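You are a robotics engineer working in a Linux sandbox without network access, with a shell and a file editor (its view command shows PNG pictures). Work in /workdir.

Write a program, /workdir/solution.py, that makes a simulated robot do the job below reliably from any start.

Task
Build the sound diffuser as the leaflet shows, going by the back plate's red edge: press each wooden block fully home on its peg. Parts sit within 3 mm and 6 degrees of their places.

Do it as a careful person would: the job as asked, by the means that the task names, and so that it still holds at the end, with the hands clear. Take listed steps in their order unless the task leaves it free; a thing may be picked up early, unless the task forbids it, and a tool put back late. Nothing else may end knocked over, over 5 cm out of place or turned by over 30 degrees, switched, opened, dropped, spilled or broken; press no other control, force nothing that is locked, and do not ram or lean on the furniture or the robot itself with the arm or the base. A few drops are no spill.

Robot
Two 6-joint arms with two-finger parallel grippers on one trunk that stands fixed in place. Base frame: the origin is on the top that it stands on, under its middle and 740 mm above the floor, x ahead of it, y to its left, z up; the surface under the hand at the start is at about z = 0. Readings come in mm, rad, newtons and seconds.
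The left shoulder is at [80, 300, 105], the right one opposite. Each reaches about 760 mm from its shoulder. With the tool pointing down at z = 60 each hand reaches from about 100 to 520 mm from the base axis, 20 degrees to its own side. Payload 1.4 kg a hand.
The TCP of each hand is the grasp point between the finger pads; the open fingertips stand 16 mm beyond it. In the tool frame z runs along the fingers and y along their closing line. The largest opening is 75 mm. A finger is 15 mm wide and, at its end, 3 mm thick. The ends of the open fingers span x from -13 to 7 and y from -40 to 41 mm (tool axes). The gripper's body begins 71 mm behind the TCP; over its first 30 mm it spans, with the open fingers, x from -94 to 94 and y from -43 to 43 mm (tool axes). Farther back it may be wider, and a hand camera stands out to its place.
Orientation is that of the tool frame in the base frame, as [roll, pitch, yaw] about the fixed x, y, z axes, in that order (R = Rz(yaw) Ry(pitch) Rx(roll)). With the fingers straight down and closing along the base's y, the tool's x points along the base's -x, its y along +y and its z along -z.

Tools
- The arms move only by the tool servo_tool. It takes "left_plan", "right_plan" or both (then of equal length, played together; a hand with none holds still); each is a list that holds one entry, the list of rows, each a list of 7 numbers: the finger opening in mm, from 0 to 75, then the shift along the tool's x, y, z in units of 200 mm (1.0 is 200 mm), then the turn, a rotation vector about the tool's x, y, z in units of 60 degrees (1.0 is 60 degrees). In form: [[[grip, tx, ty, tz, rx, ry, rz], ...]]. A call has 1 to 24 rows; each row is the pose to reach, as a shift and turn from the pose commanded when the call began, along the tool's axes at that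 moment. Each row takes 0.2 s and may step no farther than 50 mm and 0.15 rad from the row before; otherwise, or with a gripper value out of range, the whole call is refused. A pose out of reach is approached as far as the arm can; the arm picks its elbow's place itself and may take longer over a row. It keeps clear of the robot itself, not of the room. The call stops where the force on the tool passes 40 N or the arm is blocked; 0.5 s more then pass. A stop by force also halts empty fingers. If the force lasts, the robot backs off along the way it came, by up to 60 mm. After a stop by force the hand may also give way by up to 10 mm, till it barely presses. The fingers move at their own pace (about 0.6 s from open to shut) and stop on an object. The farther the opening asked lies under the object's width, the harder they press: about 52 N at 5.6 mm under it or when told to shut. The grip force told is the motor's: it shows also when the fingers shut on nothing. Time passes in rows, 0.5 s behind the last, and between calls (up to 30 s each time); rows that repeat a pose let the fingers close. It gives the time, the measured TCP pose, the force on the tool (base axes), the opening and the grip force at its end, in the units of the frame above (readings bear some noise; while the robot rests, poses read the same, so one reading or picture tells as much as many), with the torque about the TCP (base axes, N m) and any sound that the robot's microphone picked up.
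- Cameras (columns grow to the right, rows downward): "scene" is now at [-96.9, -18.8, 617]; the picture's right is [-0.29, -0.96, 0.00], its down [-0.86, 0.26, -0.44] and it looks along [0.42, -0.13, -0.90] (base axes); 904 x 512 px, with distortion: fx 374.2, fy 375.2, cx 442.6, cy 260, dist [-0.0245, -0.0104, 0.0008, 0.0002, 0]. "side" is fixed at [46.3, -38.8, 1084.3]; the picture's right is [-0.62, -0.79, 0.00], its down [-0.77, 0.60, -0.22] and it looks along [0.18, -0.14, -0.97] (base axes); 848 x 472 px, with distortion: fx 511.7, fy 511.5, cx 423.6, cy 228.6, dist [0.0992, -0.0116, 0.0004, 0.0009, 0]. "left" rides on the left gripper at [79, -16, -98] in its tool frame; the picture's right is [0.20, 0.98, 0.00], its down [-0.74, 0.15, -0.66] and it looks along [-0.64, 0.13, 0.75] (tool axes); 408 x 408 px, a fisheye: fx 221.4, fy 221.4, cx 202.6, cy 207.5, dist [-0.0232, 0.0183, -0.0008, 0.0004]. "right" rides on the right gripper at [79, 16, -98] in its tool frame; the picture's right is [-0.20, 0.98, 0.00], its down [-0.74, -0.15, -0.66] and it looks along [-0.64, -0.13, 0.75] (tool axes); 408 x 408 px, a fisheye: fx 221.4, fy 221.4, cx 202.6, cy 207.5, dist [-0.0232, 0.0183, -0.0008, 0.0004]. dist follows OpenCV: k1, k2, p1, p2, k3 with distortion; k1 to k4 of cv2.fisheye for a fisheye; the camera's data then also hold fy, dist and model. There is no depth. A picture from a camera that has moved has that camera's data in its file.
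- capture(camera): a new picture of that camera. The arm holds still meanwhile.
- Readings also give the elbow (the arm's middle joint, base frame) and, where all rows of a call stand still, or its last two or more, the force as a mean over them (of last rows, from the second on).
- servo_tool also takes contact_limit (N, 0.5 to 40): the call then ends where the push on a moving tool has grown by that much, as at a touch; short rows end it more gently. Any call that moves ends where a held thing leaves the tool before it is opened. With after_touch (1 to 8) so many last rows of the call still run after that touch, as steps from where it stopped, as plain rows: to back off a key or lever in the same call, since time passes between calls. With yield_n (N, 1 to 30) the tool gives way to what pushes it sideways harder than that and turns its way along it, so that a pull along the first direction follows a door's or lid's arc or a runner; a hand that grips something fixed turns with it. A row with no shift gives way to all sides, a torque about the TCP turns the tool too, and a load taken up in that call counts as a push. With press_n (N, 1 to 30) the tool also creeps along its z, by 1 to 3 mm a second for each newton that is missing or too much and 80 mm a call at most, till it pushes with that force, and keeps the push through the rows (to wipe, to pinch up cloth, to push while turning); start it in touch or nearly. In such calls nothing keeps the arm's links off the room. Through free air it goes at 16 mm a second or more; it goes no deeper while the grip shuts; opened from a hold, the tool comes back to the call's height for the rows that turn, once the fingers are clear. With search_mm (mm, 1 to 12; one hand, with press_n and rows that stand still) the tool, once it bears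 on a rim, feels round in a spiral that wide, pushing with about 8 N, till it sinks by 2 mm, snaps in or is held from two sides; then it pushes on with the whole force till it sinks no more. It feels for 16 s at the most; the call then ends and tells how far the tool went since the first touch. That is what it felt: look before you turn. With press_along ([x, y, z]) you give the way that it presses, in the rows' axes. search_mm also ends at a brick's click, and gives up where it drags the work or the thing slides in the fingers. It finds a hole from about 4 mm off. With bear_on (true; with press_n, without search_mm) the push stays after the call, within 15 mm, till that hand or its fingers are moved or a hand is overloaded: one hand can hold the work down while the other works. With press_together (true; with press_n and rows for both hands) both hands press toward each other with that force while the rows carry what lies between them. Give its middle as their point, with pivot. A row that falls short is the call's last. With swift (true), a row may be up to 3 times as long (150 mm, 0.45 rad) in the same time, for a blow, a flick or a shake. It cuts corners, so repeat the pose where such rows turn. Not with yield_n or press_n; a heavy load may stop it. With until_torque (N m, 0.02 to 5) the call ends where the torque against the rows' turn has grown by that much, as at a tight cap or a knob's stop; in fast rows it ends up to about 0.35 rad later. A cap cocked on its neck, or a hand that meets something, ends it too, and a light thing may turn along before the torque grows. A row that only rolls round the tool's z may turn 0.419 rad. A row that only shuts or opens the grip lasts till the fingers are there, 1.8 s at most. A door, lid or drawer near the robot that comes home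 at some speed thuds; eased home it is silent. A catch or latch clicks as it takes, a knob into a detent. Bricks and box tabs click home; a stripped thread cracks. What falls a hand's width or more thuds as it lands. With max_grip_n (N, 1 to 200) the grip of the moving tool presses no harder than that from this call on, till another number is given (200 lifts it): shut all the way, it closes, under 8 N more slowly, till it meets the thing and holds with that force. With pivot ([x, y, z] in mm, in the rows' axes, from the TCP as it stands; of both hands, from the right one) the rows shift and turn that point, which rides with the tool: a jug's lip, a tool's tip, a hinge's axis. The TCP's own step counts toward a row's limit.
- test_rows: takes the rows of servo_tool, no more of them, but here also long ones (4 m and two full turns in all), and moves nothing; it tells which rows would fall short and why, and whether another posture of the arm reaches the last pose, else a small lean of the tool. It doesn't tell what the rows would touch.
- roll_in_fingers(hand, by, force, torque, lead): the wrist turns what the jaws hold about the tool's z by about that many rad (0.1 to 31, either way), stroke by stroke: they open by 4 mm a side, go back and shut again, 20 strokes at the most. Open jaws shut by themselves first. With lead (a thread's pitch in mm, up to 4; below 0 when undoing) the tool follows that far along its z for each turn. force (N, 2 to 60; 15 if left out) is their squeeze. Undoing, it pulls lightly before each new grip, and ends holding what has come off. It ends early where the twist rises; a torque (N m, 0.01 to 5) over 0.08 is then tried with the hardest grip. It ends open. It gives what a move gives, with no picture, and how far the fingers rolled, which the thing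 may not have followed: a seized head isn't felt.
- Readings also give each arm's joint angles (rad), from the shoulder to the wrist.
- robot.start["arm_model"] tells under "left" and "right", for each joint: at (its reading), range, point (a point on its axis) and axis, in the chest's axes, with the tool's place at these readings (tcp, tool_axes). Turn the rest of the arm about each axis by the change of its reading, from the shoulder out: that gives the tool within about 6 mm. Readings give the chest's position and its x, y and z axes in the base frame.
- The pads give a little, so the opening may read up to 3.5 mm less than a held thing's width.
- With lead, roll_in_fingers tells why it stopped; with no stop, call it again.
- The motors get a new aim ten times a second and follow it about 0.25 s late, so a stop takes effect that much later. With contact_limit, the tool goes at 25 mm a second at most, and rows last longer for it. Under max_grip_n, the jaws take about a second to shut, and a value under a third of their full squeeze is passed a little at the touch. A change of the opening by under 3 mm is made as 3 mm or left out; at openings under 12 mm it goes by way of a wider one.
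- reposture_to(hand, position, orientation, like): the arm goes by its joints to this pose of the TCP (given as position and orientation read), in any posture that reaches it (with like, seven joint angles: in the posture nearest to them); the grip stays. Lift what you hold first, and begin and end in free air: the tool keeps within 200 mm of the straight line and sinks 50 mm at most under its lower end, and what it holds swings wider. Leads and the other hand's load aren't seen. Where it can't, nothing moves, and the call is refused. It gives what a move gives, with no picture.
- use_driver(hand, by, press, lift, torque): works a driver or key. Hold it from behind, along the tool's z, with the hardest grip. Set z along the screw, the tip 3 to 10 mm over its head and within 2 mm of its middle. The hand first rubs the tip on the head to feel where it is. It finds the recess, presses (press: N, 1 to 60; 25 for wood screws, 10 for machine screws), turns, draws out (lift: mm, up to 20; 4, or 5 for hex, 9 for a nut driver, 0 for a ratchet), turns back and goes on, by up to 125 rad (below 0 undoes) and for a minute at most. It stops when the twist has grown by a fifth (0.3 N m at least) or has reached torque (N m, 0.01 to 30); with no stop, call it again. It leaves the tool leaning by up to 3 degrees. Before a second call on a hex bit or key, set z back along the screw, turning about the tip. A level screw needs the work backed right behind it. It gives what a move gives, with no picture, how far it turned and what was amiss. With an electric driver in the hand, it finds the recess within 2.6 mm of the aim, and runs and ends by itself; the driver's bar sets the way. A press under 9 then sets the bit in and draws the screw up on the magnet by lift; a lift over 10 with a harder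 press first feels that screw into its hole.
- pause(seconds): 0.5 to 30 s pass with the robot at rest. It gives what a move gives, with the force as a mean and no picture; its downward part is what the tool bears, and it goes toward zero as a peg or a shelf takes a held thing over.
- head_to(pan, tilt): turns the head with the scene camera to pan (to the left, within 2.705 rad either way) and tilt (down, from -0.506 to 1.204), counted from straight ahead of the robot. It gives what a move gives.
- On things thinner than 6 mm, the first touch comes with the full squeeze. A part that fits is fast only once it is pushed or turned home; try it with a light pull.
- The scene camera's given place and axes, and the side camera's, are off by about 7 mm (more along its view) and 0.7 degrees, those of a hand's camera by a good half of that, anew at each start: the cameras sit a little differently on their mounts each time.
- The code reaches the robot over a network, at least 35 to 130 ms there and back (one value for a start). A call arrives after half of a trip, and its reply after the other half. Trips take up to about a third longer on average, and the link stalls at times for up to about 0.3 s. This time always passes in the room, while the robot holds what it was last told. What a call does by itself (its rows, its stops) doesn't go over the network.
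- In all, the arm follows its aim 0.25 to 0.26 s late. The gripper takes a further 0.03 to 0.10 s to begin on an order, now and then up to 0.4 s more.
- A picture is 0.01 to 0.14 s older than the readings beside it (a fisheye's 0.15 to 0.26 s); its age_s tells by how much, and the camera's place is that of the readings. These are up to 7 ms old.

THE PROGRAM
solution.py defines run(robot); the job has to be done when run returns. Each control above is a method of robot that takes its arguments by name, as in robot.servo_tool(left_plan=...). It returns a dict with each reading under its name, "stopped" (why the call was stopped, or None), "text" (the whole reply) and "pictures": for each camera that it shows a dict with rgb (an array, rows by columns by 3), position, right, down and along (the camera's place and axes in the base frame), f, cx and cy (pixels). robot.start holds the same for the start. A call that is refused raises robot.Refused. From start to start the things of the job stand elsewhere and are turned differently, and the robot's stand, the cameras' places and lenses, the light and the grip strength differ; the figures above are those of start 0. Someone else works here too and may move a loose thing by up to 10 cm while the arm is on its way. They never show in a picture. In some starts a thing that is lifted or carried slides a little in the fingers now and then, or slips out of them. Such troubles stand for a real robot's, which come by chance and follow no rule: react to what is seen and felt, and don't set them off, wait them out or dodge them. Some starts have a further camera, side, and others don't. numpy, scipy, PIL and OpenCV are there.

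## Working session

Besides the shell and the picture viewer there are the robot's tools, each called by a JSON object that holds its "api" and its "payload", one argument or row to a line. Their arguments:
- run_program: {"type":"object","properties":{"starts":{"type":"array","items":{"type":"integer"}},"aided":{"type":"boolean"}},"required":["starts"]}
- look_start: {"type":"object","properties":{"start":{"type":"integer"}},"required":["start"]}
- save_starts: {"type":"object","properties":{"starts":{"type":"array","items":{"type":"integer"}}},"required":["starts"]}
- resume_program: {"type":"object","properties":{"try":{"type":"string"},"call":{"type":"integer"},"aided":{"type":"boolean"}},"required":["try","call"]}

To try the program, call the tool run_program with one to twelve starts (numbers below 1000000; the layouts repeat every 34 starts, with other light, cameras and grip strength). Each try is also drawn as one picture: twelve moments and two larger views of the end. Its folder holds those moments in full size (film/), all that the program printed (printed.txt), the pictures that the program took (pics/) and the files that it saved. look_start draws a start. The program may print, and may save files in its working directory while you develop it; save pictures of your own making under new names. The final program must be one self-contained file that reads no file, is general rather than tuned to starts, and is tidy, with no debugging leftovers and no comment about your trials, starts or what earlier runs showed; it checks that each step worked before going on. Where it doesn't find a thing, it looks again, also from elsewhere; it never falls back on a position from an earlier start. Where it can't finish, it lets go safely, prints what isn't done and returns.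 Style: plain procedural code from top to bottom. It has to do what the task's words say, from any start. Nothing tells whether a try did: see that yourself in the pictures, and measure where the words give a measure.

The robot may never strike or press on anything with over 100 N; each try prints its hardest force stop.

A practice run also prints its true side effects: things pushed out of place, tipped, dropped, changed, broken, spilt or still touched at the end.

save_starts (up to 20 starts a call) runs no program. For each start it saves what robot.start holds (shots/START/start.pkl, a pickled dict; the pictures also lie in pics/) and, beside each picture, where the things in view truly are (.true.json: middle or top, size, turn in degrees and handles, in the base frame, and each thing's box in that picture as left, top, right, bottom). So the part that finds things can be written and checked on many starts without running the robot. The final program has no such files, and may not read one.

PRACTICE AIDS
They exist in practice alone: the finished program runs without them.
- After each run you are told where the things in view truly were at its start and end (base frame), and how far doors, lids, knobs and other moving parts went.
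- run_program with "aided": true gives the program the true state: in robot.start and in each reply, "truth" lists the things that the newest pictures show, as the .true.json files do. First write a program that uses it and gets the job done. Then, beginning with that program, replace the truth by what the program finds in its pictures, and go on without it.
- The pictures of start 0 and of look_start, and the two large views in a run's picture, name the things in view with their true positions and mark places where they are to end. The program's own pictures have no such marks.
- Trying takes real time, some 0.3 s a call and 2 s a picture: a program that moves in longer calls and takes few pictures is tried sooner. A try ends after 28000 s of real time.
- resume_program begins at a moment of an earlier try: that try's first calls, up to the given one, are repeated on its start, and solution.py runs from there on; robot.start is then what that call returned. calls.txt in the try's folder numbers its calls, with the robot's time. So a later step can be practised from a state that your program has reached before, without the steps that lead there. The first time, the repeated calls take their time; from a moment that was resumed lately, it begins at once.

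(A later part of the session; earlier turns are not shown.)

```bash
cd /workdir && cat src/70_work.py
```

```text
# ---------------------------------------------------------------- taking blocks and putting them down

def hover_height(job, arm, tool, least):
    """How far above a pose the hand is clear of the things around it."""
    heights = np.arange(least, least + 121, 10.0)
    joints = joints_for(arm, np.array([shift(h * EZ) @ tool for h in heights]))
    width = arm["grip"] if arm["held"] is None else SIDE
    worth = (np.minimum(arm_room(arm, joints, width, obstacles(job), arm["held"]), 40)
             + 2 * np.minimum(own_room(arm, joints, width, arm["held"]) - 8, 0) - 0.12 * heights)
    return heights[np.where(reach_room(arm, joints) > 0.06, worth, -1e3 - heights).argmax()]


def avoid(job, arm, tool, refused=False):
    """Keep later plans off a pose that went badly, or that the robot won't take. Returns False."""
    joints = joints_for(arm, tool)
    job["avoid"].append((arm["hand"], joints, 0.15, np.inf, 1.0))
    if refused:
        own = min(own_room(arm, joints[None], PICK_WIDTH)[0], 12)
        job["avoid"] += [(arm["hand"], joints, 0.05, np.inf, np.inf), (arm["hand"], joints, 0.4, own + 2, np.inf)]
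    return False


def within_reach(job, arm, tool):
    """Ask the robot whether the arm can take a pose at all."""
    joints = joints_for(arm, tool)
    aim = in_range(arm, joints - joint_errors(arm, joints, np.zeros(6), arm["errors"]))
    return "no clear posture" not in test_aims(job, arm, [aim]) or avoid(job, arm, tool, True)


def come_over(job, arm, tool, least):
    """Travel to a place above a pose, and make sure that the arm can go down from there."""
    if not travel(job, arm, shift(hover_height(job, arm, tool, least) * EZ) @ tool):
        return avoid(job, arm, tool)
    retake_aim(job, arm)
    path = joints_for(arm, np.array(between(true_tool(arm), tool, 15, 0.2)))
    return "fall short" not in test_aims(job, arm, aims_along(arm, path)) or avoid(job, arm, tool, True)


def go_up(job, arm):
    step_out(job, arm)
    return rise(job, arm, hover_height(job, arm, true_tool(arm), 40))


def has_room(job, arm, tool, width, left_out=None):
    return np.isfinite(tool_costs(job, arm, tool[None], width, obstacles(job, left_out), 20, -2.0))[0]


def holds(arm):
    return abs(arm["width"] - SIDE) < 3.5


def as_held(arm, target):
    """The tool's pose that brings the held block to a target."""
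    return target @ inv(arm["held"]["pose"])


def learn_mount(arm):
    """Correct the camera's mount by the held block, which the pads have centred."""
    miss, slopes = -arm["held"]["pose"][1:2, 3], np.zeros((1, len(ERROR_SIGMA)))
    slopes[0, 18:24] = np.r_[EY, np.cross(arm["held"]["pose"][:3, 3] - true_mount(arm)[:3, 3], EY)]
    prior = slopes @ arm["cov"] @ slopes.T + 1.2 ** 2
    if miss[0] ** 2 < 9 * prior[0, 0]:
        learn_errors(arm, slopes, miss, prior, np.zeros((1, 1)))


def grasp_pose(move, height=0):
    """Where the tool takes the block of a move, or a height above that in the plane of the pads."""
    tool = nudge(move["block"]["pose"], move["skew"]) @ move["grasp"]
    return shift(height * (EZ - tool[2, 1] * tool[:3, 1])) @ tool


def pick_up(job, arm, move):
    """Try to take a block. Returns False after a setback; the hand also stays empty where a new plan is needed."""
    block, planned = move["block"], grasp_pose(move)
    arm["grip"] = PICK_WIDTH
    if not (within_reach(job, arm, planned) and within_reach(job, arm, move["target"] @ move["grasp"])
            and come_over(job, arm, planned, 40)):
        return True
    for height in (28, 0):
        view = look(job, arm)
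        if view is None or not blocks_in_place(job, view, planned, block):
            job["doubted"] = [view] if view else []
            return view is None and avoid(job, arm, planned)
        change = offset(grasp_pose(move), planned)
        if (np.linalg.norm(change[:3]) > 12 or np.linalg.norm(change[3:]) > 12 * DEG
                or not has_room(job, arm, grasp_pose(move), PICK_WIDTH, block)):
            return go_up(job, arm)
        if not glide(job, arm, grasp_pose(move, height), 10):
            return avoid(job, arm, planned)
    tool = grasp_pose(move)
    for _ in range(2):
        if distance(true_tool(arm), tool) > 2.8:
            glide(job, arm, tool)
    if distance(true_tool(arm), tool) < 6:
        set_grip(job, arm, 0)
    if not holds(arm):
        return avoid(job, arm, planned)
    held = inv(move["grasp"])
    held[[0, 2], 3] = (inv(true_tool(arm)) @ block["pose"])[[0, 2], 3]
    arm["held"] = dict(block, pose=held, cov=None)
    job["blocks"] = [b for b in job["blocks"] if b is not block]
    if not go_up(job, arm) or not holds(arm):
        return False
    hand_view(job, arm)
    if arm["held"]["support"] > 0.6:
        learn_mount(arm)
    return arm["held"]["support"] > 0.4


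def height_over(arm, target):
    return (true_tool(arm) - as_held(arm, target))[2, 3]


def put_down(job, arm, target):
    """Set the held block down on the board."""
    if not has_room(job, arm, as_held(arm, target), PICK_WIDTH) or not come_over(job, arm, as_held(arm, target), 30):
        return False
    for height, stride in ((10, 12), (-1, 4)):
        view = look(job, arm)
        if view:
            blocks_in_place(job, view, target)
        if not (holds(arm) and has_room(job, arm, as_held(arm, target), PICK_WIDTH)
                and glide(job, arm, shift(height * EZ) @ as_held(arm, target), stride)
                and height_over(arm, target) < height + 12):
            return avoid(job, arm, as_held(arm, target))
    for _ in range(2):
        if height_over(arm, target) > 1.5 and arm["force"][2] < 8:
            glide(job, arm, shift(-2 * EZ) @ as_held(arm, target))
    if height_over(arm, target) > 7 or not holds(arm):
        return avoid(job, arm, as_held(arm, target))
    pose = target.copy()
    pose[:2, 3] = (true_tool(arm) @ arm["held"]["pose"])[:2, 3]
    job["blocks"].append(dict(arm["held"], pose=pose, cov=spread((3, 3, 0.5), (0.5, 0.5, 4))))
    arm["held"] = None
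    set_grip(job, arm, PICK_WIDTH)
    return go_up(job, arm)


def let_go(job, arm):
    """Free a hand after a setback; a block that it still holds is put down where there is room."""
    for _ in range(4):
        if arm["held"] is not None and holds(arm):
            go_up(job, arm)
            hand_view(job, arm)
            target = plan_put_down(job, arm)
            if target is not None:
                put_down(job, arm, target)
    if arm["held"] is not None and holds(arm):
        drop = corners(dict(arm["held"], pose=true_tool(arm) @ arm["held"]["pose"]))[:, 2].min() - BOARD_TOP
        glide(job, arm, shift(-drop * EZ) @ true_tool(arm), 5)
    arm["held"] = None
    set_grip(job, arm, PICK_WIDTH)
    go_up(job, arm)


# ---------------------------------------------------------------- pressing blocks home

JOINT_STIFFNESS = np.array([80.0, 80.0, 80.0, 10.0, 10.0, 10.0]) * 1000
# With a block in the hand the push stays under the robot's stop, whose backing off would lift the plate.
HELD_FORCES, TAMP_FORCES = (30, 35), (30, 37, 52)


def foot_of(arm):
    return arm["held"]["pose"] @ shift(-arm["held"]["half"][2] * EZ)


def foot_miss(arm, seat):
    """The step from where the held block's foot is to where it is to go."""
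    return offset(seat @ shift(-arm["held"]["half"][2] * EZ), true_tool(arm) @ foot_of(arm))


def line_up(job, arm, goal, tolerance):
    """Bring the held block to a pose, and steer it till the camera sees it there."""
    if not glide(job, arm, as_held(arm, goal), 8):
        return False
    for _ in range(6):
        if not holds(arm) or look(job, arm, False) is None or arm["held"]["support"] < 0.4:
            return False
        miss = foot_miss(arm, goal)
        tilt = np.linalg.norm(miss[3:5])
        if miss[2] < -7.5:
            return False
        if np.linalg.norm(miss[:2]) < tolerance and abs(miss[5]) < 1.4 * tolerance * DEG and tilt < 2 * DEG:
            return True
        joints = true_joints(arm)
        weights = np.array([1, 1, 0.1, 30, 30, 60])
        reluctance = np.diag([40, 400, 400, 25, 25, 8] if tilt < 1.7 * DEG and miss[2] < 3 else np.zeros(6))
        slopes = np.vstack([weights[:, None] * jacobian(arm["hand"], joints, foot_of(arm)), reluctance])
        if not follow(job, arm, [joints + np.linalg.lstsq(slopes, np.r_[weights * miss, np.zeros(6)], rcond=None)[0]], 2):
            return False
    return np.linalg.norm(foot_miss(arm, goal)[:2]) < 2 * tolerance


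def rims(job, cell):
    """The heights over a seat that its block has to pass, each with a shift away from what stands that high."""
    shifts = {}
    for r, c in job["done"]:
        away = PEG_XY[cell] - PEG_XY[r, c]
        if np.abs(away).max() < 1.5 * PITCH:
            height = LENGTH[DESIGN[r][c]]
            shifts[height] = shifts.get(height, 0) + away / PITCH * (0.3 if away.all() else 1)
    return [(height, job["plate"][:3, :2] @ np.clip(1.5 * shifts[height], -1.5, 1.5))
            for height in sorted(shifts, reverse=True)]


def wiggle(job, arm, place):
    """Bear lightly on the peg and circle with a sideways push, so that the socket's mouth slips over it."""
    joints, turn = ik(arm["hand"], arm["read"]), np.arange(20) * 45 * DEG
    circle = 2.5 * np.c_[np.cos(turn), np.sin(turn)] + np.clip(0.7 * foot_miss(arm, place)[:2], -1.5, 1.5)
    forces = np.c_[np.interp(np.arange(20), (0, 6, 15, 18), (0.3, 1, 1, 0))[:, None] * circle, np.full(20, -5)]
    lead = arm["way"] * np.where(arm["way"] > 0, *arm["friction"]) * (1, 1, 1, 0, 0, 0)
    slopes = jacobian(arm["hand"], joints, foot_of(arm))[:3]
    return play(job, arm, in_range(arm, joints + lead + forces @ slopes / JOINT_STIFFNESS))


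def lower_past(job, arm, place, rim, tolerance):
    """Lower the held block past an edge that stands so high over a place. Tells whether it went by."""
    snaps = job["snaps"]
    for _ in range(5):
        if not holds(arm) or not has_room(job, arm, as_held(arm, place), RELEASE_WIDTH):
            return False
        if (line_up(job, arm, shift((rim + 5) * EZ) @ place, tolerance)
                and glide(job, arm, as_held(arm, shift((rim - 10) * EZ) @ place), 2.5)):
            for _ in range(2):
                if rim == PEG_HEIGHT and 5 < -foot_miss(arm, place)[2] < rim + 0.3:
                    wiggle(job, arm, place)
            if -foot_miss(arm, place)[2] < rim - 4 or job["snaps"] > snaps:
                return True
            place = shift(np.r_[np.clip(0.4 * foot_miss(arm, place)[:2], -0.8, 0.8), 0]) @ place
        rise(job, arm, 10)
    return False


def press_with(job, arm, point, force):
    """Move the motors' aims so that a point of the tool bears straight down with a force."""
    per_newton = jacobian(arm["hand"], ik(arm["hand"], arm["read"]), point)[2] / JOINT_STIFFNESS
    more = (force - arm["force"][2]) * np.array([0.3, 0.65, 1, 1, 1])
    aims = in_range(arm, ik(arm["hand"], arm["aim"]) - more[:, None] * per_newton)
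    return "fall short" not in test_aims(job, arm, aims) and play(job, arm, aims)


def ease_off(job, arm):
    """Take the push out of the joints, so that the hand doesn't jump when it lets go."""
    for _ in range(2):
        if not arm["aim_lost"]:
            play(job, arm, in_range(arm, ik(arm["hand"], arm["read"]) + np.outer((0.5, 0, 0), motor_push(arm))))


def bear_down(job, arm, point, forces, snaps):
    """Press harder and harder till more than so many snaps have been heard; then ease off."""
    for force in forces:
        if not press_with(job, arm, point, force) or job["snaps"] > snaps:
            break
    ease_off(job, arm)
    return job["snaps"] > snaps


def seat_error(job, view, cell):
    """How many mm a block is from its seat in a view; 0 where the view can't tell."""
    seat = seat_pose(job, cell)
    block = make_block(DESIGN[cell[0]][cell[1]], seat, spread((3, 3, 5), 3))
    rest = dict(job, done=[c for c in job["done"] if c != cell])
    fit([dict(view, cov=None)], [block], built_boxes(rest) + job["blocks"], (5, 3, 1.5))
    if block["shown"] < 8:
        return 0
    return distance(block["pose"], seat) if block["support"] > 0.35 else np.inf


def tamp(job, arm, cell):
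    """Press a block that is on its peg home with the shut fingertips. Tells whether it snapped."""
    snaps, tip = job["snaps"], shift((3, 0, 16))
    top = seat_pose(job, cell)[:3, 3] + LENGTH[DESIGN[cell[0]][cell[1]]] / 2 * EZ
    tools = np.array([frame(tool_axes(heading * DEG, lean * DEG), top) @ inv(tip)
                      for heading in range(0, 360, 15) for lean in (10, 25)])
    set_grip(job, arm, 0)
    for _ in range(3):
        costs = tool_costs(job, arm, shift(8 * EZ) @ tools, 0, obstacles(job), 30)
        tool = tools[costs.argmin()]
        if (np.isfinite(costs.min()) and come_over(job, arm, tool, 35) and look(job, arm)
                and glide(job, arm, shift(14 * EZ) @ tool) and look(job, arm) and glide(job, arm, tool, 3)):
            bear_down(job, arm, tip, TAMP_FORCES, snaps)
            go_up(job, arm)
        if job["snaps"] > snaps:
            break
        avoid(job, arm, tool)
    set_grip(job, arm, PICK_WIDTH)
    return job["snaps"] > snaps


def press_home(job, arm, cell, seat):
    """Lower the held block between its neighbours onto its peg, press it home and let go."""
    snaps = job["snaps"]
    if not (has_room(job, arm, as_held(arm, seat), RELEASE_WIDTH)
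            and come_over(job, arm, as_held(arm, seat), entry_height(job, cell) + 17)):
        return False
    look(job, arm, False)
    if not (all(lower_past(job, arm, shift(away) @ seat, rim, 1.8) for rim, away in rims(job, cell))
            and lower_past(job, arm, seat, PEG_HEIGHT, 1.2)):
        return avoid(job, arm, as_held(arm, seat))
    snapped = bear_down(job, arm, foot_of(arm), HELD_FORCES, snaps)
    arm["held"] = None
    job["done"].append(cell)
    set_grip(job, arm, RELEASE_WIDTH)
    retake_aim(job, arm)
    glide(job, arm, shift(hover_height(job, arm, true_tool(arm), 40) * EZ) @ true_tool(arm), 12)
    if snapped:
        return True
    view = look(job, arm)
    if view and seat_error(job, view, cell) > 8:
        job["done"].remove(cell)
        return False
    if not tamp(job, arm, cell):
        job["unsure"].append(cell)
    return True


# ---------------------------------------------------------------- the job

def carry_out(job, move):
    """Make one move. Tells whether the blocks are still where they are thought to be."""
    arm, block = job["arms"][move["hand"]], move["block"]
    if block["socket"] < 1 and block["pose"][2, 2] < 0.7 and block["inspected"] < 2:
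        inspect_ends(job, block)
        return True
    went_well = park(job, other_arm(job, arm)) and pick_up(job, arm, move)
    if went_well and arm["held"] is not None:
        if move["cell"]:
            went_well = press_home(job, arm, move["cell"], move["target"])
        else:
            went_well = put_down(job, arm, move["target"])
    if not went_well:
        let_go(job, arm)
    return went_well


def fill_cell(job, cell):
    """Make moves till a cell has its block, finding the blocks anew after each setback."""
    setbacks = 0
    for _ in range(60):
        move = plan_move(job, cell)
        job["doubted"] = []
        if move["cost"] == np.inf:
            job["avoid"] = []
        if move["cost"] == np.inf or not carry_out(job, move):
            setbacks += 1
            survey(job, job["doubted"])
        if cell in job["done"] or setbacks > 8:
            break
    return cell in job["done"]


def run(robot):
    job = begin(robot)
    if job is None:
        print("Not done: the back plate wasn't found.")
        return
    try:
        survey(job, [])
        for cell in [(r, c) for kind in STEPS for r, c in CELLS if DESIGN[r][c] == kind]:
            if not fill_cell(job, cell):
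                break
    except (robot.Refused, ValueError) as trouble:
        print("Stopped early:", trouble)
    for arm in job["arms"].values():
        if arm["held"] is not None or arm["grip"] < SIDE:
            let_go(job, arm)
        park(job, arm)
    if len(job["done"]) < len(CELLS):
        print("Not done: no block in (row, column)", [cell for cell in CELLS if cell not in job["done"]])
    if job["unsure"]:
        print("Pressed, but not heard to snap home: (row, column)", job["unsure"])
```

```bash
cd /workdir && cat src/30_see.py; cat tools/dev.py; cat tools/odd.sh; ls runs | tail -15; ls exp 2>/dev/null
```

```text
# ---------------------------------------------------------------- pictures

def make_view(picture):
    u, _, v = np.linalg.svd(np.array([picture["right"], picture["down"], picture["along"]], float).T)
    rgb = np.asarray(picture["rgb"]).astype(np.float32)
    view = {"pose": frame(u @ v, picture["position"]), "cov": None,
            "rgb": cv2.GaussianBlur(rgb, (0, 0), 0.6),
            "focal": np.array([picture["f"], picture.get("fy", picture["f"])]),
            "centre": np.array([picture["cx"], picture["cy"]]),
            "dist": np.r_[picture.get("dist", []), np.zeros(5)],
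            "fisheye": picture.get("model") == "fisheye"}
    usable = np.zeros(rgb.shape[:2], np.uint8)
    usable[4:-4, 4:-4] = 1
    if view["fisheye"]:
        rows, columns = np.indices(usable.shape)
        usable[np.hypot(columns - picture["cx"], rows - picture["cy"]) > 1.07 * picture["f"]] = 0
    view["usable"] = usable
    return view


def project(view, points):
    local = (points - view["pose"][:3, 3]) @ view["pose"][:3, :3]
    x, y, z, k = local[..., 0], local[..., 1], local[..., 2], view["dist"]
    if view["fisheye"]:
        radius = np.hypot(x, y) + 1e-9
        angle = np.arctan2(radius, z)
        s = np.minimum(angle * angle, 2.0)
        gain = angle * (1 + s * (k[0] + s * (k[1] + s * (k[2] + s * k[3])))) / radius
        u, v = gain * x, gain * y
    else:
        x, y = x / np.maximum(z, 1.0), y / np.maximum(z, 1.0)
        s = np.minimum(x * x + y * y, 2.5)
        gain = 1 + s * (k[0] + s * (k[1] + s * k[4]))
        u = x * gain + 2 * k[2] * x * y + k[3] * (s + 2 * x * x)
        v = y * gain + k[2] * (s + 2 * y * y) + 2 * k[3] * x * y
    return np.stack([u, v], -1) * view["focal"] + view["centre"]


def interpolate(image, pixels):
    flat = pixels.reshape(-1, 2).astype(np.float32)
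    grid = np.concatenate([flat, np.zeros((1024 - len(flat) % 1024, 2), np.float32)]).reshape(-1, 1024, 2)
    values = cv2.remap(image, grid, None, cv2.INTER_LINEAR, borderMode=cv2.BORDER_REPLICATE)
    return values.reshape((-1,) + image.shape[2:])[:len(flat)].reshape(pixels.shape[:-1] + image.shape[2:])


def nearest(image, pixels, *channel):
    columns = np.clip(pixels[..., 0] + 0.5, 0, image.shape[1] - 1).astype(int)
    rows = np.clip(pixels[..., 1] + 0.5, 0, image.shape[0] - 1).astype(int)
    return image[(rows, columns) + channel]


def paint(image, view, points, value, margin):
    """Fill the part of a picture that the hull of some points covers."""
    pairs = np.array(np.triu_indices(len(points), 1))
    parts = np.linspace(0, 1, 5)[:, None, None]
    points = (points[pairs[0]] * parts + points[pairs[1]] * (1 - parts)).reshape(-1, 3)
    points = points[(points - view["pose"][:3, 3]) @ view["pose"][:3, 2] > 15]
    if len(points):
        hull = cv2.convexHull(np.clip(project(view, points), -3000, 3000).round().astype(np.int32))
        cv2.fillConvexPoly(image, hull, value)
        if margin:
            cv2.polylines(image, [hull], True, value, 2 * margin)
    return image


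def blot(view, points, margin):
    paint(view["usable"], view, points, 0, margin)


def in_sight(view, points, boxes):
    """Which points lie in the usable picture with no box before them."""
    seen = nearest(view["usable"], project(view, points)) > 0
    if boxes:
        eye = view["pose"][:3, 3]
        seen &= ray_entry(eye, points, boxes).min(1) > 1 - 1.5 / np.linalg.norm(points - eye, axis=1)
    return seen


def board_colour(view, plate, boxes):
    """Colour of the grey board in a picture, or None if too little of it shows."""
    x, y = np.meshgrid(np.arange(-120, 121, 12.0), np.r_[-355:-120:12.0, 125:356:12.0])
    points = apply(plate, np.c_[x.ravel(), y.ravel(), np.full(x.size, BOARD_TOP + 1)])
    colours = np.log(nearest(view["rgb"], project(view, points[in_sight(view, points, boxes)])) + 4)
    colours = colours[np.ptp(colours, axis=1) < 0.35]
    if len(colours) < 60:
        return None
    light = colours.mean(1, keepdims=True)
    return np.exp(np.median(colours - light, 0) + np.median(light))


def read_colours(view, white):
    """Give each pixel its probability of showing each material. A channel at its limit may be brighter."""
    rgb = cv2.GaussianBlur(view["rgb"], (0, 0), 0.6) + 4
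    red, green, blue = np.log(rgb / white.astype(np.float32)).transpose(2, 0, 1)
    grain, full = (1.2 / rgb[..., 1]) ** 2, np.clip((rgb - 244) / 10, 0, 1).transpose(2, 0, 1)
    odds = []
    for means, sigmas in MATERIALS.values():
        g = green + full[1] * np.maximum(blue + means[1] - 0.12 * green - green, 0)
        r = red + full[0] * np.maximum(g + means[0] + 0.35 * (g - blue) - red, 0)
        light = (r + g + blue) / 3
        features = (r - g - 0.35 * (g - blue), g - blue + 0.12 * light, light)
        variances = [grain + s * s for s in sigmas]
        misfit = sum((f - m) ** 2 / v for f, m, v in zip(features, means, variances))
        odds.append((1 + misfit / 6) ** -4.5 / np.sqrt(variances[0] * variances[1] * variances[2]))
    odds = np.stack(odds, -1)
    view["material"] = odds / (odds.sum(-1, keepdims=True) + 0.15)
    view["white"] = white


# ---------------------------------------------------------------- fitting boxes to pictures

EDGE_SAMPLES = 8
ALONG_EDGE = np.exp(-0.5 * (np.subtract.outer(np.arange(EDGE_SAMPLES), np.arange(EDGE_SAMPLES)) / 1.5) ** 2)


@functools.lru_cache(maxsize=None)
def edge_model(half):
    """Pieces of a box's edges: sample points, normals of the two faces, direction."""
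    points, normals, directions = [], [], []
    for a in range(3):
        b, c, axes = (a + 1) % 3, (a + 2) % 3, np.eye(3)
        pieces = int(np.ceil(half[a] / 26))
        steps = np.linspace(-1, 1, pieces * EDGE_SAMPLES) * (half[a] - min(2.5, 0.3 * half[a]))
        for first in (axes[b], -axes[b]):
            for second in (axes[c], -axes[c]):
                for row in steps.reshape(pieces, EDGE_SAMPLES):
                    points.append(row[:, None] * axes[a] + half[b] * first + half[c] * second)
                    normals.append((first, second))
                    directions.append(axes[a])
    return np.array(points), np.array(normals), np.array(directions)


def visible_edges(view, boxes, others):
    """The edges of the boxes as a view should show them; the other boxes only hide things."""
    eye, parts = view["pose"][:3, 3], []
    for i, box in enumerate(boxes):
        points, normals, directions = edge_model(tuple(box["half"]))
        axes = box["pose"][:3, :3]
        to_eye = (eye - box["pose"][:3, 3]) @ axes - points[:, EDGE_SAMPLES // 2]
        facing = np.einsum("sjk,sk->sj", normals, to_eye) / np.linalg.norm(to_eye, axis=1)[:, None]
        outline = facing.min(1) < 0
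        keep = (facing.max(1) > 0) & (outline | ((facing.min(1) > 0.15) & (box["half"][0] > 10)))
        if box["kind"] not in LENGTH:
            keep &= normals[:, :, 2].max(1) > 0
            outline = keep
        parts.append((np.full(keep.sum(), i), apply(box["pose"], points[keep]), directions[keep] @ axes.T,
                      normals[keep].sum(1) @ axes.T, outline[keep]))
    owner, points, direction, outward, outline = (np.concatenate(p) for p in zip(*parts))
    pixels = project(view, points)
    seen = nearest(view["usable"], pixels) > 0
    shown = seen.sum(1) > 1
    owner, points, direction, outward, outline, pixels, seen = (
        a[shown] for a in (owner, points, direction, outward, outline, pixels, seen))
    along = project(view, points + 0.5 * direction[:, None]) - pixels
    normal = along[..., ::-1] * (1, -1) / (np.linalg.norm(along, axis=-1, keepdims=True) + 1e-9)
    side = ((project(view, points + 0.5 * outward[:, None]) - pixels) * normal).sum(-1, keepdims=True)
    kinds = np.array([MATERIAL_INDEX.get(b["kind"], -1) for b in boxes + others])
    outline = np.repeat(outline[:, None], EDGE_SAMPLES, 1)
    for grow in (0.8, -0.8):
        probes = (points + grow * outward[:, None]).reshape(-1, 3)
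        entry = ray_entry(eye, probes, boxes + others)
        entry[np.arange(len(probes)), np.repeat(owner, EDGE_SAMPLES)] = np.inf
        first = entry.min(1).reshape(seen.shape)
        seen = seen & (first > 1 - 2.5 / np.linalg.norm(points - eye, axis=-1))
        if grow > 0:
            behind = kinds[entry.argmin(1)].reshape(seen.shape)
            outline = outline & ~(np.isfinite(first) & (behind == kinds[owner][:, None]))
    spacing = np.linalg.norm(pixels[:, -1] - pixels[:, 0], axis=-1) / (EDGE_SAMPLES - 1)
    return {"owner": owner, "points": points, "pixels": pixels, "normal": normal * np.where(side < 0, -1, 1),
            "outline": outline, "seen": seen, "material": kinds[owner],
            "share": seen * np.minimum(spacing / 4, 1)[:, None]}


def find_edges(view, edges, reach):
    """How many pixels off each expected edge the real one lies, and how well it shows."""
    steps = np.arange(-reach - 2.5, reach + 2.6, 0.5)
    normal = edges["normal"][:, :, None]
    pixels = edges["pixels"][:, :, None] + normal * steps[:, None]
    blend = ALONG_EDGE * edges["seen"][:, None, :]
    blend = blend / (blend.sum(-1, keepdims=True) + 1e-6)
    sideways = normal[..., ::-1] * (0.8, -0.8)
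    colours = (interpolate(view["rgb"], pixels + sideways) + interpolate(view["rgb"], pixels - sideways)) / 2
    colours = (blend @ colours.reshape(len(blend), EDGE_SAMPLES, 3 * len(steps))).reshape(colours.shape)
    slope = np.linalg.norm(colours[:, :, 2:] - colours[:, :, :-2], axis=-1)
    before, here, after = slope[..., 2:-4], slope[..., 3:-3], slope[..., 4:-2]
    contrast = here / (colours[:, :, 4:-4].mean(-1) + 0.3 * view["white"].mean())
    own = blend @ nearest(view["material"], pixels, edges["material"][:, None, None])
    inner, outer = own[..., :-8], own[..., 8:]
    likely = (0.08 + inner) * np.where(edges["outline"][..., None], 1.15 - outer, 0.3 + 0.7 * outer)
    score = np.sqrt(contrast) * likely * np.exp(-0.5 * (steps[4:-4] / reach) ** 2) * (here >= before) * (here >= after)
    best = score.argmax(-1)[..., None]
    before, here, after, contrast, likely, score = (
        np.take_along_axis(a, best, -1)[..., 0] for a in (before, here, after, contrast, likely, score))
    fraction = np.clip(0.5 * (before - after) / np.minimum(before - 2 * here + after, -1e-9), -0.5, 0.5)
    quality = np.clip((contrast - 0.025) / 0.1, 0, 1) * np.minimum(0.15 + 1.7 * likely, 1) * (score > 0)
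    return steps[4:-4][best[..., 0]] + 0.5 * fraction, quality * edges["seen"]


def fit(views, boxes, others, reaches):
    """Move those views and boxes that have a covariance till the boxes' edges match the pictures.

    Each box gets "shown", how much of its edges is in view, and "support", the part that was found.
    Returns the new covariances of what was moved, views first.
    """
    movers = [m for m in views + boxes if m["cov"] is not None]
    column = {id(m): 6 * i for i, m in enumerate(movers)}
    guesses = [m.pop("guess", m["pose"]) for m in movers]
    prior = np.zeros((6 * len(movers), 6 * len(movers)))
    for i, mover in enumerate(movers):
        prior[6 * i:6 * i + 6, 6 * i:6 * i + 6] = np.linalg.inv(mover["cov"])
    for reach in reaches:
        parts = []
        for view in views:
            edges = visible_edges(view, boxes, others)
            gap, quality = find_edges(view, edges, reach)
            seen = edges["seen"]
            points, normal = edges["points"][seen], edges["normal"][seen]
            owner = edges["owner"][np.nonzero(seen)[0]]
            pull = ((project(view, points + 0.1 * np.eye(3)[:, None]) - edges["pixels"][seen]) * normal).sum(-1).T / 0.1
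            slopes = np.zeros((len(points), len(prior)))
            for mover, rows, sign in [(view, owner >= 0, -1)] + [(b, owner == i, 1) for i, b in enumerate(boxes)]:
                if id(mover) in column and rows.any():
                    lever = np.cross(points[rows] - mover["pose"][:3, 3], pull[rows])
                    slopes[rows, column[id(mover)]:column[id(mover)] + 6] = sign * np.hstack([pull[rows], lever])
            parts.append((slopes, gap[seen], quality[seen], edges["share"][seen], owner))
        slopes, gap, quality, share, owner = (np.concatenate(p) for p in zip(*parts))
        drift = np.concatenate([offset(g, m["pose"]) for g, m in zip(guesses, movers)] + [[]])
        step, scale = np.zeros(len(prior)), max(0.45, reach / 4)
        for width in (3 * scale, 1.5 * scale, scale, scale):
            weight = quality * share / (1 + ((gap - slopes @ step) / width) ** 2) ** 2 / scale ** 2
            information = slopes.T @ (slopes * weight[:, None]) + prior
            step = np.linalg.solve(information, slopes.T @ (weight * gap) + prior @ drift)
        for i, mover in enumerate(movers):
            mover["pose"] = nudge(mover["pose"], step[6 * i:6 * i + 6])
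    found = np.minimum(2 * quality, 1) * np.exp(-0.5 * ((gap - slopes @ step) / 0.7) ** 2)
    for i, box in enumerate(boxes):
        box["shown"] = share[owner == i].sum()
        box["support"] = (share * found)[owner == i].sum() / (box["shown"] + 1e-6)
    covariance = np.linalg.inv(information)
    return [covariance[6 * i:6 * i + 6, 6 * i:6 * i + 6] for i in range(len(movers))]


def aim_view(view, boxes, others, reach, count=250):
    """Turn a view coarsely, so that the boxes' outlines enclose their colours."""
    edges = visible_edges(view, boxes, others)
    use = edges["seen"] & edges["outline"]
    if use.sum() < 20:
        return
    pick = np.linspace(0, use.sum() - 1, min(use.sum(), 350)).astype(int)
    points, normal, share = (edges[k][use][pick] for k in ("points", "normal", "share"))
    material = edges["material"][np.nonzero(use)[0]][pick]
    values, vectors = np.linalg.eigh(view["cov"])
    origin, random = view["pose"], np.random.default_rng(0)
    best = np.zeros(6)
    for width, band in ((1.0, reach), (0.45, 0.6 * reach), (0.2, 2.5), (0.1, 2.0)):
        tries = best + np.vstack([np.zeros(6), width * random.standard_normal((count, 6))])
        steps = (tries * np.sqrt(values)) @ vectors.T
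        turns = Rotation.from_rotvec(steps[:, 3:]).as_matrix()
        pixels = project(view, (points - origin[:3, 3] - steps[:, None, :3]) @ turns + origin[:3, 3])
        inner = nearest(view["material"], pixels - band * normal, material)
        outer = nearest(view["material"], pixels + band * normal, material)
        best = tries[((inner * (1.2 - outer)) @ share / share.sum() - 0.004 * (tries ** 2).sum(1)).argmax()]
    view["pose"] = nudge(origin, vectors @ (best * np.sqrt(values)))


def plate_boxes(plate, cells):
    """The back plate, its red edge and the pegs in the given cells."""
    edge = STRIP - PLATE_HALF
    boxes = [span_box("plate", plate, (edge, -PLATE_HALF, BOARD_TOP), (PLATE_HALF, PLATE_HALF, PLATE_TOP)),
             span_box("red", plate, (-PLATE_HALF, -PLATE_HALF, BOARD_TOP), (edge, PLATE_HALF, PLATE_TOP))]
    for cell in cells:
        peg = plate @ shift(np.r_[PEG_XY[cell], PLATE_TOP + PEG_HEIGHT / 2])
        boxes.append(make_box("beige", peg, (PEG_HALF, PEG_HALF, PEG_HEIGHT / 2)))
    return boxes


def find_plate(view):
    """Rough pose of the back plate, by its pegs and its red edge; None if it isn't in the picture."""
    xs, ys = np.arange(-50, 750, 2.0), np.arange(-800, 800, 2.0)
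    x, y = np.meshgrid(xs, ys, indexing="ij")
    pixels = project(view, np.stack([x, y, np.full_like(x, PLATE_TOP + PEG_HEIGHT / 2)], -1))
    above = np.log(interpolate(view["rgb"], pixels) + 8)
    light = cv2.GaussianBlur(above[..., :2].mean(-1), (0, 0), 1.2)
    ring = cv2.circle(np.zeros((23, 23), np.uint8), (11, 11), 10, 1, 1)
    pegs = cv2.GaussianBlur(np.clip(light - cv2.dilate(light, ring), 0, 0.6) * nearest(view["usable"], pixels), (0, 0), 1)
    red = cv2.GaussianBlur(np.clip(above[..., 0] - above[..., 1] - 0.6, 0, 0.5), (0, 0), 1.5)
    marks = ((pegs, np.array(list(PEG_XY.values()))), (red, np.array([(-100, y) for y in (-75, -25, 25, 75)])))
    best, plate, rim = 3.0, None, 70
    for heading in np.arange(0, 360, 3) * DEG:
        axes = rot(heading * EZ)
        score = sum(image[rim + i:i - rim, rim + j:j - rim]
                    for image, points in marks for i, j in np.round(points @ axes[:2, :2].T / 2).astype(int))
        if score.max() > best:
            i, j = np.unravel_index(score.argmax(), score.shape)
            best, plate = score.max(), frame(axes, (xs[i + rim], ys[j + rim], 0))
    return plate


def find_leaflet(view, plate):
    """The leaflet, whose white rim stands out from the table behind the board."""
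    half, heights = LEAFLET_SIZE[0] / 2, np.arange(10, 150, 12.0)
    rim = np.array([(0, y, 0) for y in np.linspace(10 - half, half - 10, 30)] + [(0, y, z) for y in (-half, half) for z in heights])
    inward = np.where(rim[:, 2:] > 0, -np.sign(rim[:, 1:2]) * EY, EZ) @ rot(LEAFLET_LEAN * EY).T
    rim = rim @ rot(LEAFLET_LEAN * EY).T
    x, y = (a.ravel() for a in np.meshgrid(np.arange(130, 280, 3.0), np.arange(-200, 200, 5.0)))
    feet = apply(plate, np.c_[x, y, 0 * x])
    white = cv2.GaussianBlur(view["material"][..., MATERIAL_INDEX["board"]], (0, 0), 1)
    best = (-np.inf,)
    for yaw in np.arctan2(plate[1, 0], plate[0, 0]) + np.arange(-12, 13, 2) * DEG:
        inner, outer = (project(view, feet[:, None] + (rim + step * inward) @ rot(yaw * EZ).T) for step in (6, -6))
        score = ((nearest(white, inner) - nearest(white, outer)) * nearest(view["usable"], outer)).mean(1)
        best = max(best, (score.max(), *feet[score.argmax(), :2], yaw))
    return leaflet_box(*best[1:])
import sys,glob,pickle,json,os,time
sys.path.insert(0,'/workdir/tools')
import numpy as np
np.set_printoptions(suppress=True,linewidth=200,precision=2)
for _f in sorted(glob.glob('/workdir/src/[0-9]*.py')): exec(compile(open(_f).read(),_f,'exec'))
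from geo import load, truth
STARTS=[s for s in sorted(int(x) for x in os.listdir('/workdir/shots')) if os.path.exists(f'/workdir/shots/{s}/start.pkl')]
def plate_y(s): return {11:-60,22:-110,27:-110}.get(s%34,-160)
def tpose(t):
    R=rot([0,0,np.radians(t['yaw'])])
    if t['tilt']>45: R=R@rot([0,np.pi/2,0])
    return frame(R,t['centre'])
def tblocks(tr): return [make_block(t['name'].split()[0],tpose(t)) for t in tr if 'block' in t['name']]
def rpose(r,h): return frame(Rotation.from_euler('xyz',r[h+'_orientation']).as_matrix(),r[h+'_position'])
PAL=np.array([(120,220,240),(0,120,255),(160,160,0),(40,60,130),(0,0,255),(255,170,170),(70,70,70),(0,160,0)],float)
def labels(v): return np.clip(v['material']@PAL*(0.5+0.5*v['usable'][...,None]),0,255).astype(np.uint8)
def draw(v,boxes,others=[],k=2,col=(0,255,0),im=None,gain=1.0):
    if im is None: im=cv2.resize(np.clip(gain*v['rgb'][...,::-1]*(0.6+0.4*v['usable'][...,None]),0,255).astype(np.uint8),None,fx=k,fy=k,interpolation=cv2.INTER_CUBIC)
    if boxes:
        e=visible_edges(v,boxes,others)
        for p in e['pixels'][e['seen']]: cv2.circle(im,(int((p[0]+.5)*k*16-8),int((p[1]+.5)*k*16-8)),8,col,-1,cv2.LINE_AA,4)
    return im
def grid(ims,cols,path='/workdir/v/a.png'):
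    h=max(i.shape[0] for i in ims); w=max(i.shape[1] for i in ims); M=np.zeros((h*((len(ims)+cols-1)//cols),w*cols,3),np.uint8)
    for k,i in enumerate(ims): M[k//cols*h:k//cols*h+i.shape[0],k%cols*w:k%cols*w+i.shape[1]]=i
    cv2.imwrite(path,M)
def getlog(run):
    L=pickle.load(open(f'/workdir/runs/{run}/log.pkl','rb'))
    files=sorted((f for f in glob.glob(f'/workdir/runs/{run}/pics/*.png') if int(os.path.basename(f).split('_')[0])>0),key=lambda f:int(os.path.basename(f).split('_')[0]))
    caps=[e for e in L if e['call']=='capture']
    for e,f in zip(caps,files): e['file']=f
    return L
def pic(e):
    p=dict(e['pictures'][e['kw']['camera']]); p['rgb']=cv2.imread(e['file'])[...,::-1]; return p
class Fake:
    """replays one capture"""
    Refused=Exception
    def __init__(s,e): s.e=e
    def capture(s,camera): return {'pictures':{camera:pic(s.e)}}
def replay(e):
    import copy
    job=copy.deepcopy(e['job']); job['robot']=Fake(e); return job,job['arms'].get(e['kw']['camera'])
def show(L,idx,cols=3,k=1.0):
    ims=[]
    for i in idx:
        im=cv2.resize(cv2.imread(L[i]['file']),None,fx=k,fy=k,interpolation=cv2.INTER_CUBIC); cv2.putText(im,str(i),(5,20),0,0.7,(0,255,255),2); ims.append(im)
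    grid(ims,cols)
def near_truth(e,kind,xy):
    c=[t for t in e.get('truth') or [] if t['name'].startswith(kind) and 'block' in t['name']]
    if not c: return None
    return min(c,key=lambda t:np.linalg.norm(np.array(t['centre'][:2])-xy))
def dump(L,a,b,kind,xy,h='right'):
    for i in range(a,b):
        e=L[i]
        if e['call']=='servo_tool':
            t=near_truth(e,kind,np.array(xy))
            print(i,e['stack'][1],np.round(e[h+'_position'],1),np.round(e[h+'_contact_force'],0),np.round(e[h+'_moment'],1),e.get('heard') or '','STOP' if e['stopped'] else '',t and (t['centre'],t['yaw'],t['tilt']))
#!/bin/bash
# only the unusual events of runs
for r in "$@"; do f=/workdir/runs/$r/trace.txt; echo "== $r plans $(grep -c PLAN $f) surveys $(grep -c ' survey' $f) retries $(grep -c RETRY $f) wiggles $(grep -c WIGGLE $f) inspect $(grep -c inspect_ends $f) press35 $(grep -c 'press 35' $f) $(tail -1 $f | cut -d']' -f1)"
grep -B1000000 END $f | awk '/PLAN/{p=$0; if(/SKEW|None/){print; p=""}; next} /FAILED.*held/{next} /set_grip., .press_home.*short by 0.0/{next} /False|FAILED|again|no room|tamp|leant|stopped|out of reach|thud/{if(p!=""){print p; p=""}; print}' | grep -v "avoid False" | grep -v "FAILED.*held" | sed -E 's/ t[0-9]+ r[0-9]+//; s/array//g; s/ +/ /g; s/\. / /g; s/\.\]/]/g; s/right hand out of reach, approached as far as the arm can//' | cut -c1-165
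done
020_start39
020_start40
020_start41
020_start42
020_start43
020_start45
021_start46
021_start47
021_start50
021_start51
021_start53
021_start55
021_start56
021_start59
021_start60
base.py
base2.py
e1.py
e2.py
e3.py
e4.py
e5.py
e6.py
e7.py
e8.py
kin.py
short.py
spy.py
trace.py
vcore.py
```

```bash
cd /workdir && tools/odd.sh $(ls runs | grep '^021_') 2>&1 | cut -c1-170 | head -90
```

```text
== 021_start46 plans 23 surveys 1 retries 1 wiggles 2 inspect 1 press35 0 [684 t926 r1261
== 021_start47 plans 25 surveys 1 retries 0 wiggles 3 inspect 1 press35 0 [662 t830 r1158
[18] PLAN (0, 0) beige [ 358 -334 24] z [-0 -0 1] sock 2.0 right cost 0.6 lean 10 -> (0, 0) lean 10
[23] again beige True [ 358 -334 24] [-0 -0 1] -> [ 368 -407 24] [-0 0 1] rating 0.53 sup 0.97
== 021_start50 plans 23 surveys 2 retries 1 wiggles 1 inspect 0 press35 1 [689 t876 r1206
[40] PLAN (1, 3) beige [ 299 -318 25] z [-0 0 1] sock 3.0 right cost 0.4 lean 10 -> (1, 3) lean 10
[45] again beige True [ 299 -318 25] [-0 0 1] -> [ 273 -394 24] [ 0 -0 1] rating 0.55 sup 0.84
[100] PLAN (3, 2) beige [ 187 -337 24] z [0 0 1] sock 5.6 right cost 2.4 lean 1 -> (3, 2) lean 0
[110] pick_up False
[182] PLAN (2, 3) orange [206 105 37] z [-0 0 1] sock 1.2 right cost 0.4 lean 30 -> (2, 3) lean 30
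[215] press 30 False F [2 1 2]
[217] bear_down False
[228] ! servo_tool ['press_with', 'bear_down', 'tamp', 'press_home'] None snap
[233] tamp True
[233] PLAN (3, 0) orange [ 143 -503 20] z [-0.9 -0.4 -0 ] sock 1.3 right cost 3.1 SKEW [ 0 0 0 -8] lean 40 -> (([ 409., -418., 37]), ([0., 0., 1])) lean 50
== 021_start51 plans 35 surveys 6 retries 0 wiggles 0 inspect 4 press35 0 [864 t1231 r1601
[93] PLAN (3, 2) beige [ 196 -321 25] z [-0 0 1] sock 5.3 right cost 2.3 lean 10 -> (3, 2) lean 10
[116] PLAN (3, 2) beige [ 356 -395 24] z [0 0 1] sock 11.3 right cost 0.4 lean 10 -> (3, 2) lean 10
[123] again orange False [ 393 -453 37] [-0 0 1] -> [ 393 -453 37] [-0 0 1] rating 1.91 sup 0.00
[123] pick_up False
[137] PLAN (3, 2) beige [ 356 -396 25] z [0 0 1] sock 3.2 right cost 0.5 lean 10 -> (3, 2) lean 10
[146] ! servo_tool ['follow', 'glide', 'rise', 'go_up'] stopped in row 6 (right hand): the held thing left the tool; the commanded pose is now the measured one thud
[147] glide False off [-4 1.3 -0.5 0.3 0.9 -0.1] push [0 0 0 0 0 0] F [-0 -1 -0]
[147] pick_up False
[380] PLAN (0, 3) teal [402 101 33] z [0 1 0] sock 6.0 left cost 1.6 lean 40 -> (([345., 4., 50]), ([0., 0., 1])) lean 50
[393] ! servo_tool ['follow', 'follow', 'travel', 'come_over'] stopped in row 1 (left hand): the held thing left the tool; the commanded pose is now the measured one
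[394] travel l False [347 8 167] off [ 51.4 130.6 -69.2 -30 -109.9 -110.5]
[394] put_down False
[439] PLAN (0, 3) teal [345 5 50] z [0 0 1] sock 8.1 right cost 0.3 lean 20 -> (0, 3) lean 20
[450] ! servo_tool ['follow', 'glide', 'rise', 'go_up'] stopped in row 4 (right hand): the held thing left the tool; the commanded pose is now the measured one None
[451] glide False off [-2.1 -2.6 1.3 -0.5 0.5 0 ] push [0 0 0 0 0 0] F [-0 -0 -0]
[451] pick_up False
[499] PLAN (2, 0) teal [203 -13 33] z [-1 0.2 0 ] sock 1.8 right cost 2.7 lean 10 -> (([ 405., -446., 33]), ([0., 1., 0])) lean 10
[510] ! servo_tool ['follow', 'follow', 'travel', 'come_over'] stopped in row 5 (right hand): the held thing left the tool; the commanded pose is now the measured on
[511] travel r False [ 405 -419 78] off [-101.4 395.9 144.4 6.6 -22.4 60 ]
[511] put_down False
== 021_start53 plans 27 surveys 1 retries 2 wiggles 2 inspect 2 press35 0 [733 t950 r1335
[69] PLAN (2, 1) beige [ 264 -326 25] z [0 0 1] sock 3.3 right cost 1.2 lean 10 -> (2, 1) lean 10
[76] again beige True [ 264 -327 25] [-0 0 1] -> [ 339 -361 24] [-0 0 1] rating 0.60 sup 0.99
== 021_start55 plans 25 surveys 2 retries 1 wiggles 1 inspect 1 press35 0 [724 t995 r1351
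[267] PLAN (0, 3) teal [ 378 -409 50] z [0 0 1] sock 12.6 right cost 0.3 lean 20 -> (0, 3) lean 20
[279] ! servo_tool ['follow', 'travel', 'come_over', 'press_home'] stopped in row 1 (right hand): the held thing left the tool; the commanded pose is now the measure
[280] travel r False [ 366 -235 189] off [ 2.5 -163.3 -63.4 0.5 1.6 -0.4]
[280] press_home False
[609] PLAN (2, 2) brown [ 387 -458 62] z [0 0 1] sock 7.1 right cost 0.3 lean 30 -> (2, 2) lean 30
[646] line_up 15 False [ 2.2 -1.4 -0 0.2 -0.4 0 ]
== 021_start56 plans 23 surveys 11 retries 2 wiggles 1 inspect 0 press35 0 [659 t1230 r1421
[99] PLAN (3, 2) beige [ 180 -272 25] z [ 0 -0 1] sock 5.8 right cost 4.0 SKEW [ 0 0 0 -24] lean 10 -> (3, 2) lean 10
[330] PLAN (2, 0) teal [328 139 33] z [-0.2 -1 0 ] sock 12.0 left cost 2.6 lean 0 -> (([365., 148., 33]), ([0., 1., 0])) lean 0
[343] ! servo_tool ['follow', 'follow', 'travel', 'come_over'] stopped in row 18 (left hand): the held thing left the tool; the commanded pose is now the measured on
[344] travel l False [365 148 99] off [ 1.1 -0.9 0.2 -0 0 -0.2]
[344] put_down False
[437] PLAN (3, 3) teal [ 199 -381 32] z [-0.3 -0.9 0 ] sock 1.3 right cost 3.0 lean 10 -> (([ 405., -432., 33]), ([0., 1., 0])) lean 10
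[452] ! servo_tool ['follow', 'follow', 'follow', 'travel'] stopped in row 10 (right hand): the held thing left the tool; the commanded pose is now the measured one 
[453] travel r False [ 405 -431 80] off [ 16.5 6.9 57 1.9 -14.4 -6.4]
[453] put_down False
[486] PLAN (3, 3) None
[505] PLAN (3, 3) None
[526] PLAN (3, 3) None
[551] PLAN (3, 3) None
[574] PLAN (3, 3) None
[594] PLAN (3, 3) None
[614] PLAN (3, 3) None
[634] PLAN (3, 3) None
== 021_start59 plans 23 surveys 1 retries 1 wiggles 1 inspect 2 press35 0 [639 t808 r1114
== 021_start60 plans 24 surveys 3 retries 0 wiggles 1 inspect 2 press35 0 [669 t930 r1291
[358] PLAN (3, 3) teal [ 204 -406 33] z [ 0.5 -0.8 -0 ] sock 2.4 right cost 4.0 lean 0 -> (([391., 14., 33]), ([ 0.5, -0.9, 0 ])) lean 0
[368] pick_up False
[383] PLAN (3, 3) teal [ 207 -406 33] z [-0.6 0.8 0 ] sock 0.0 right cost 3.8 SKEW [ 0 0 0 -16] lean 40 -> (([ 231., -486., 50]), ([0., 0., 1])) lean 50
[385] PLAN (3, 3) teal [ 206 -407 33] z [ 0.6 -0.8 -0 ] sock 1.9 right cost 4.3 SKEW [ 0 0 -10 -8] lean 20 -> (([231., 74., 50]), ([0., 0., 1])) lean 70
[396] no room
[396] put_down False
```

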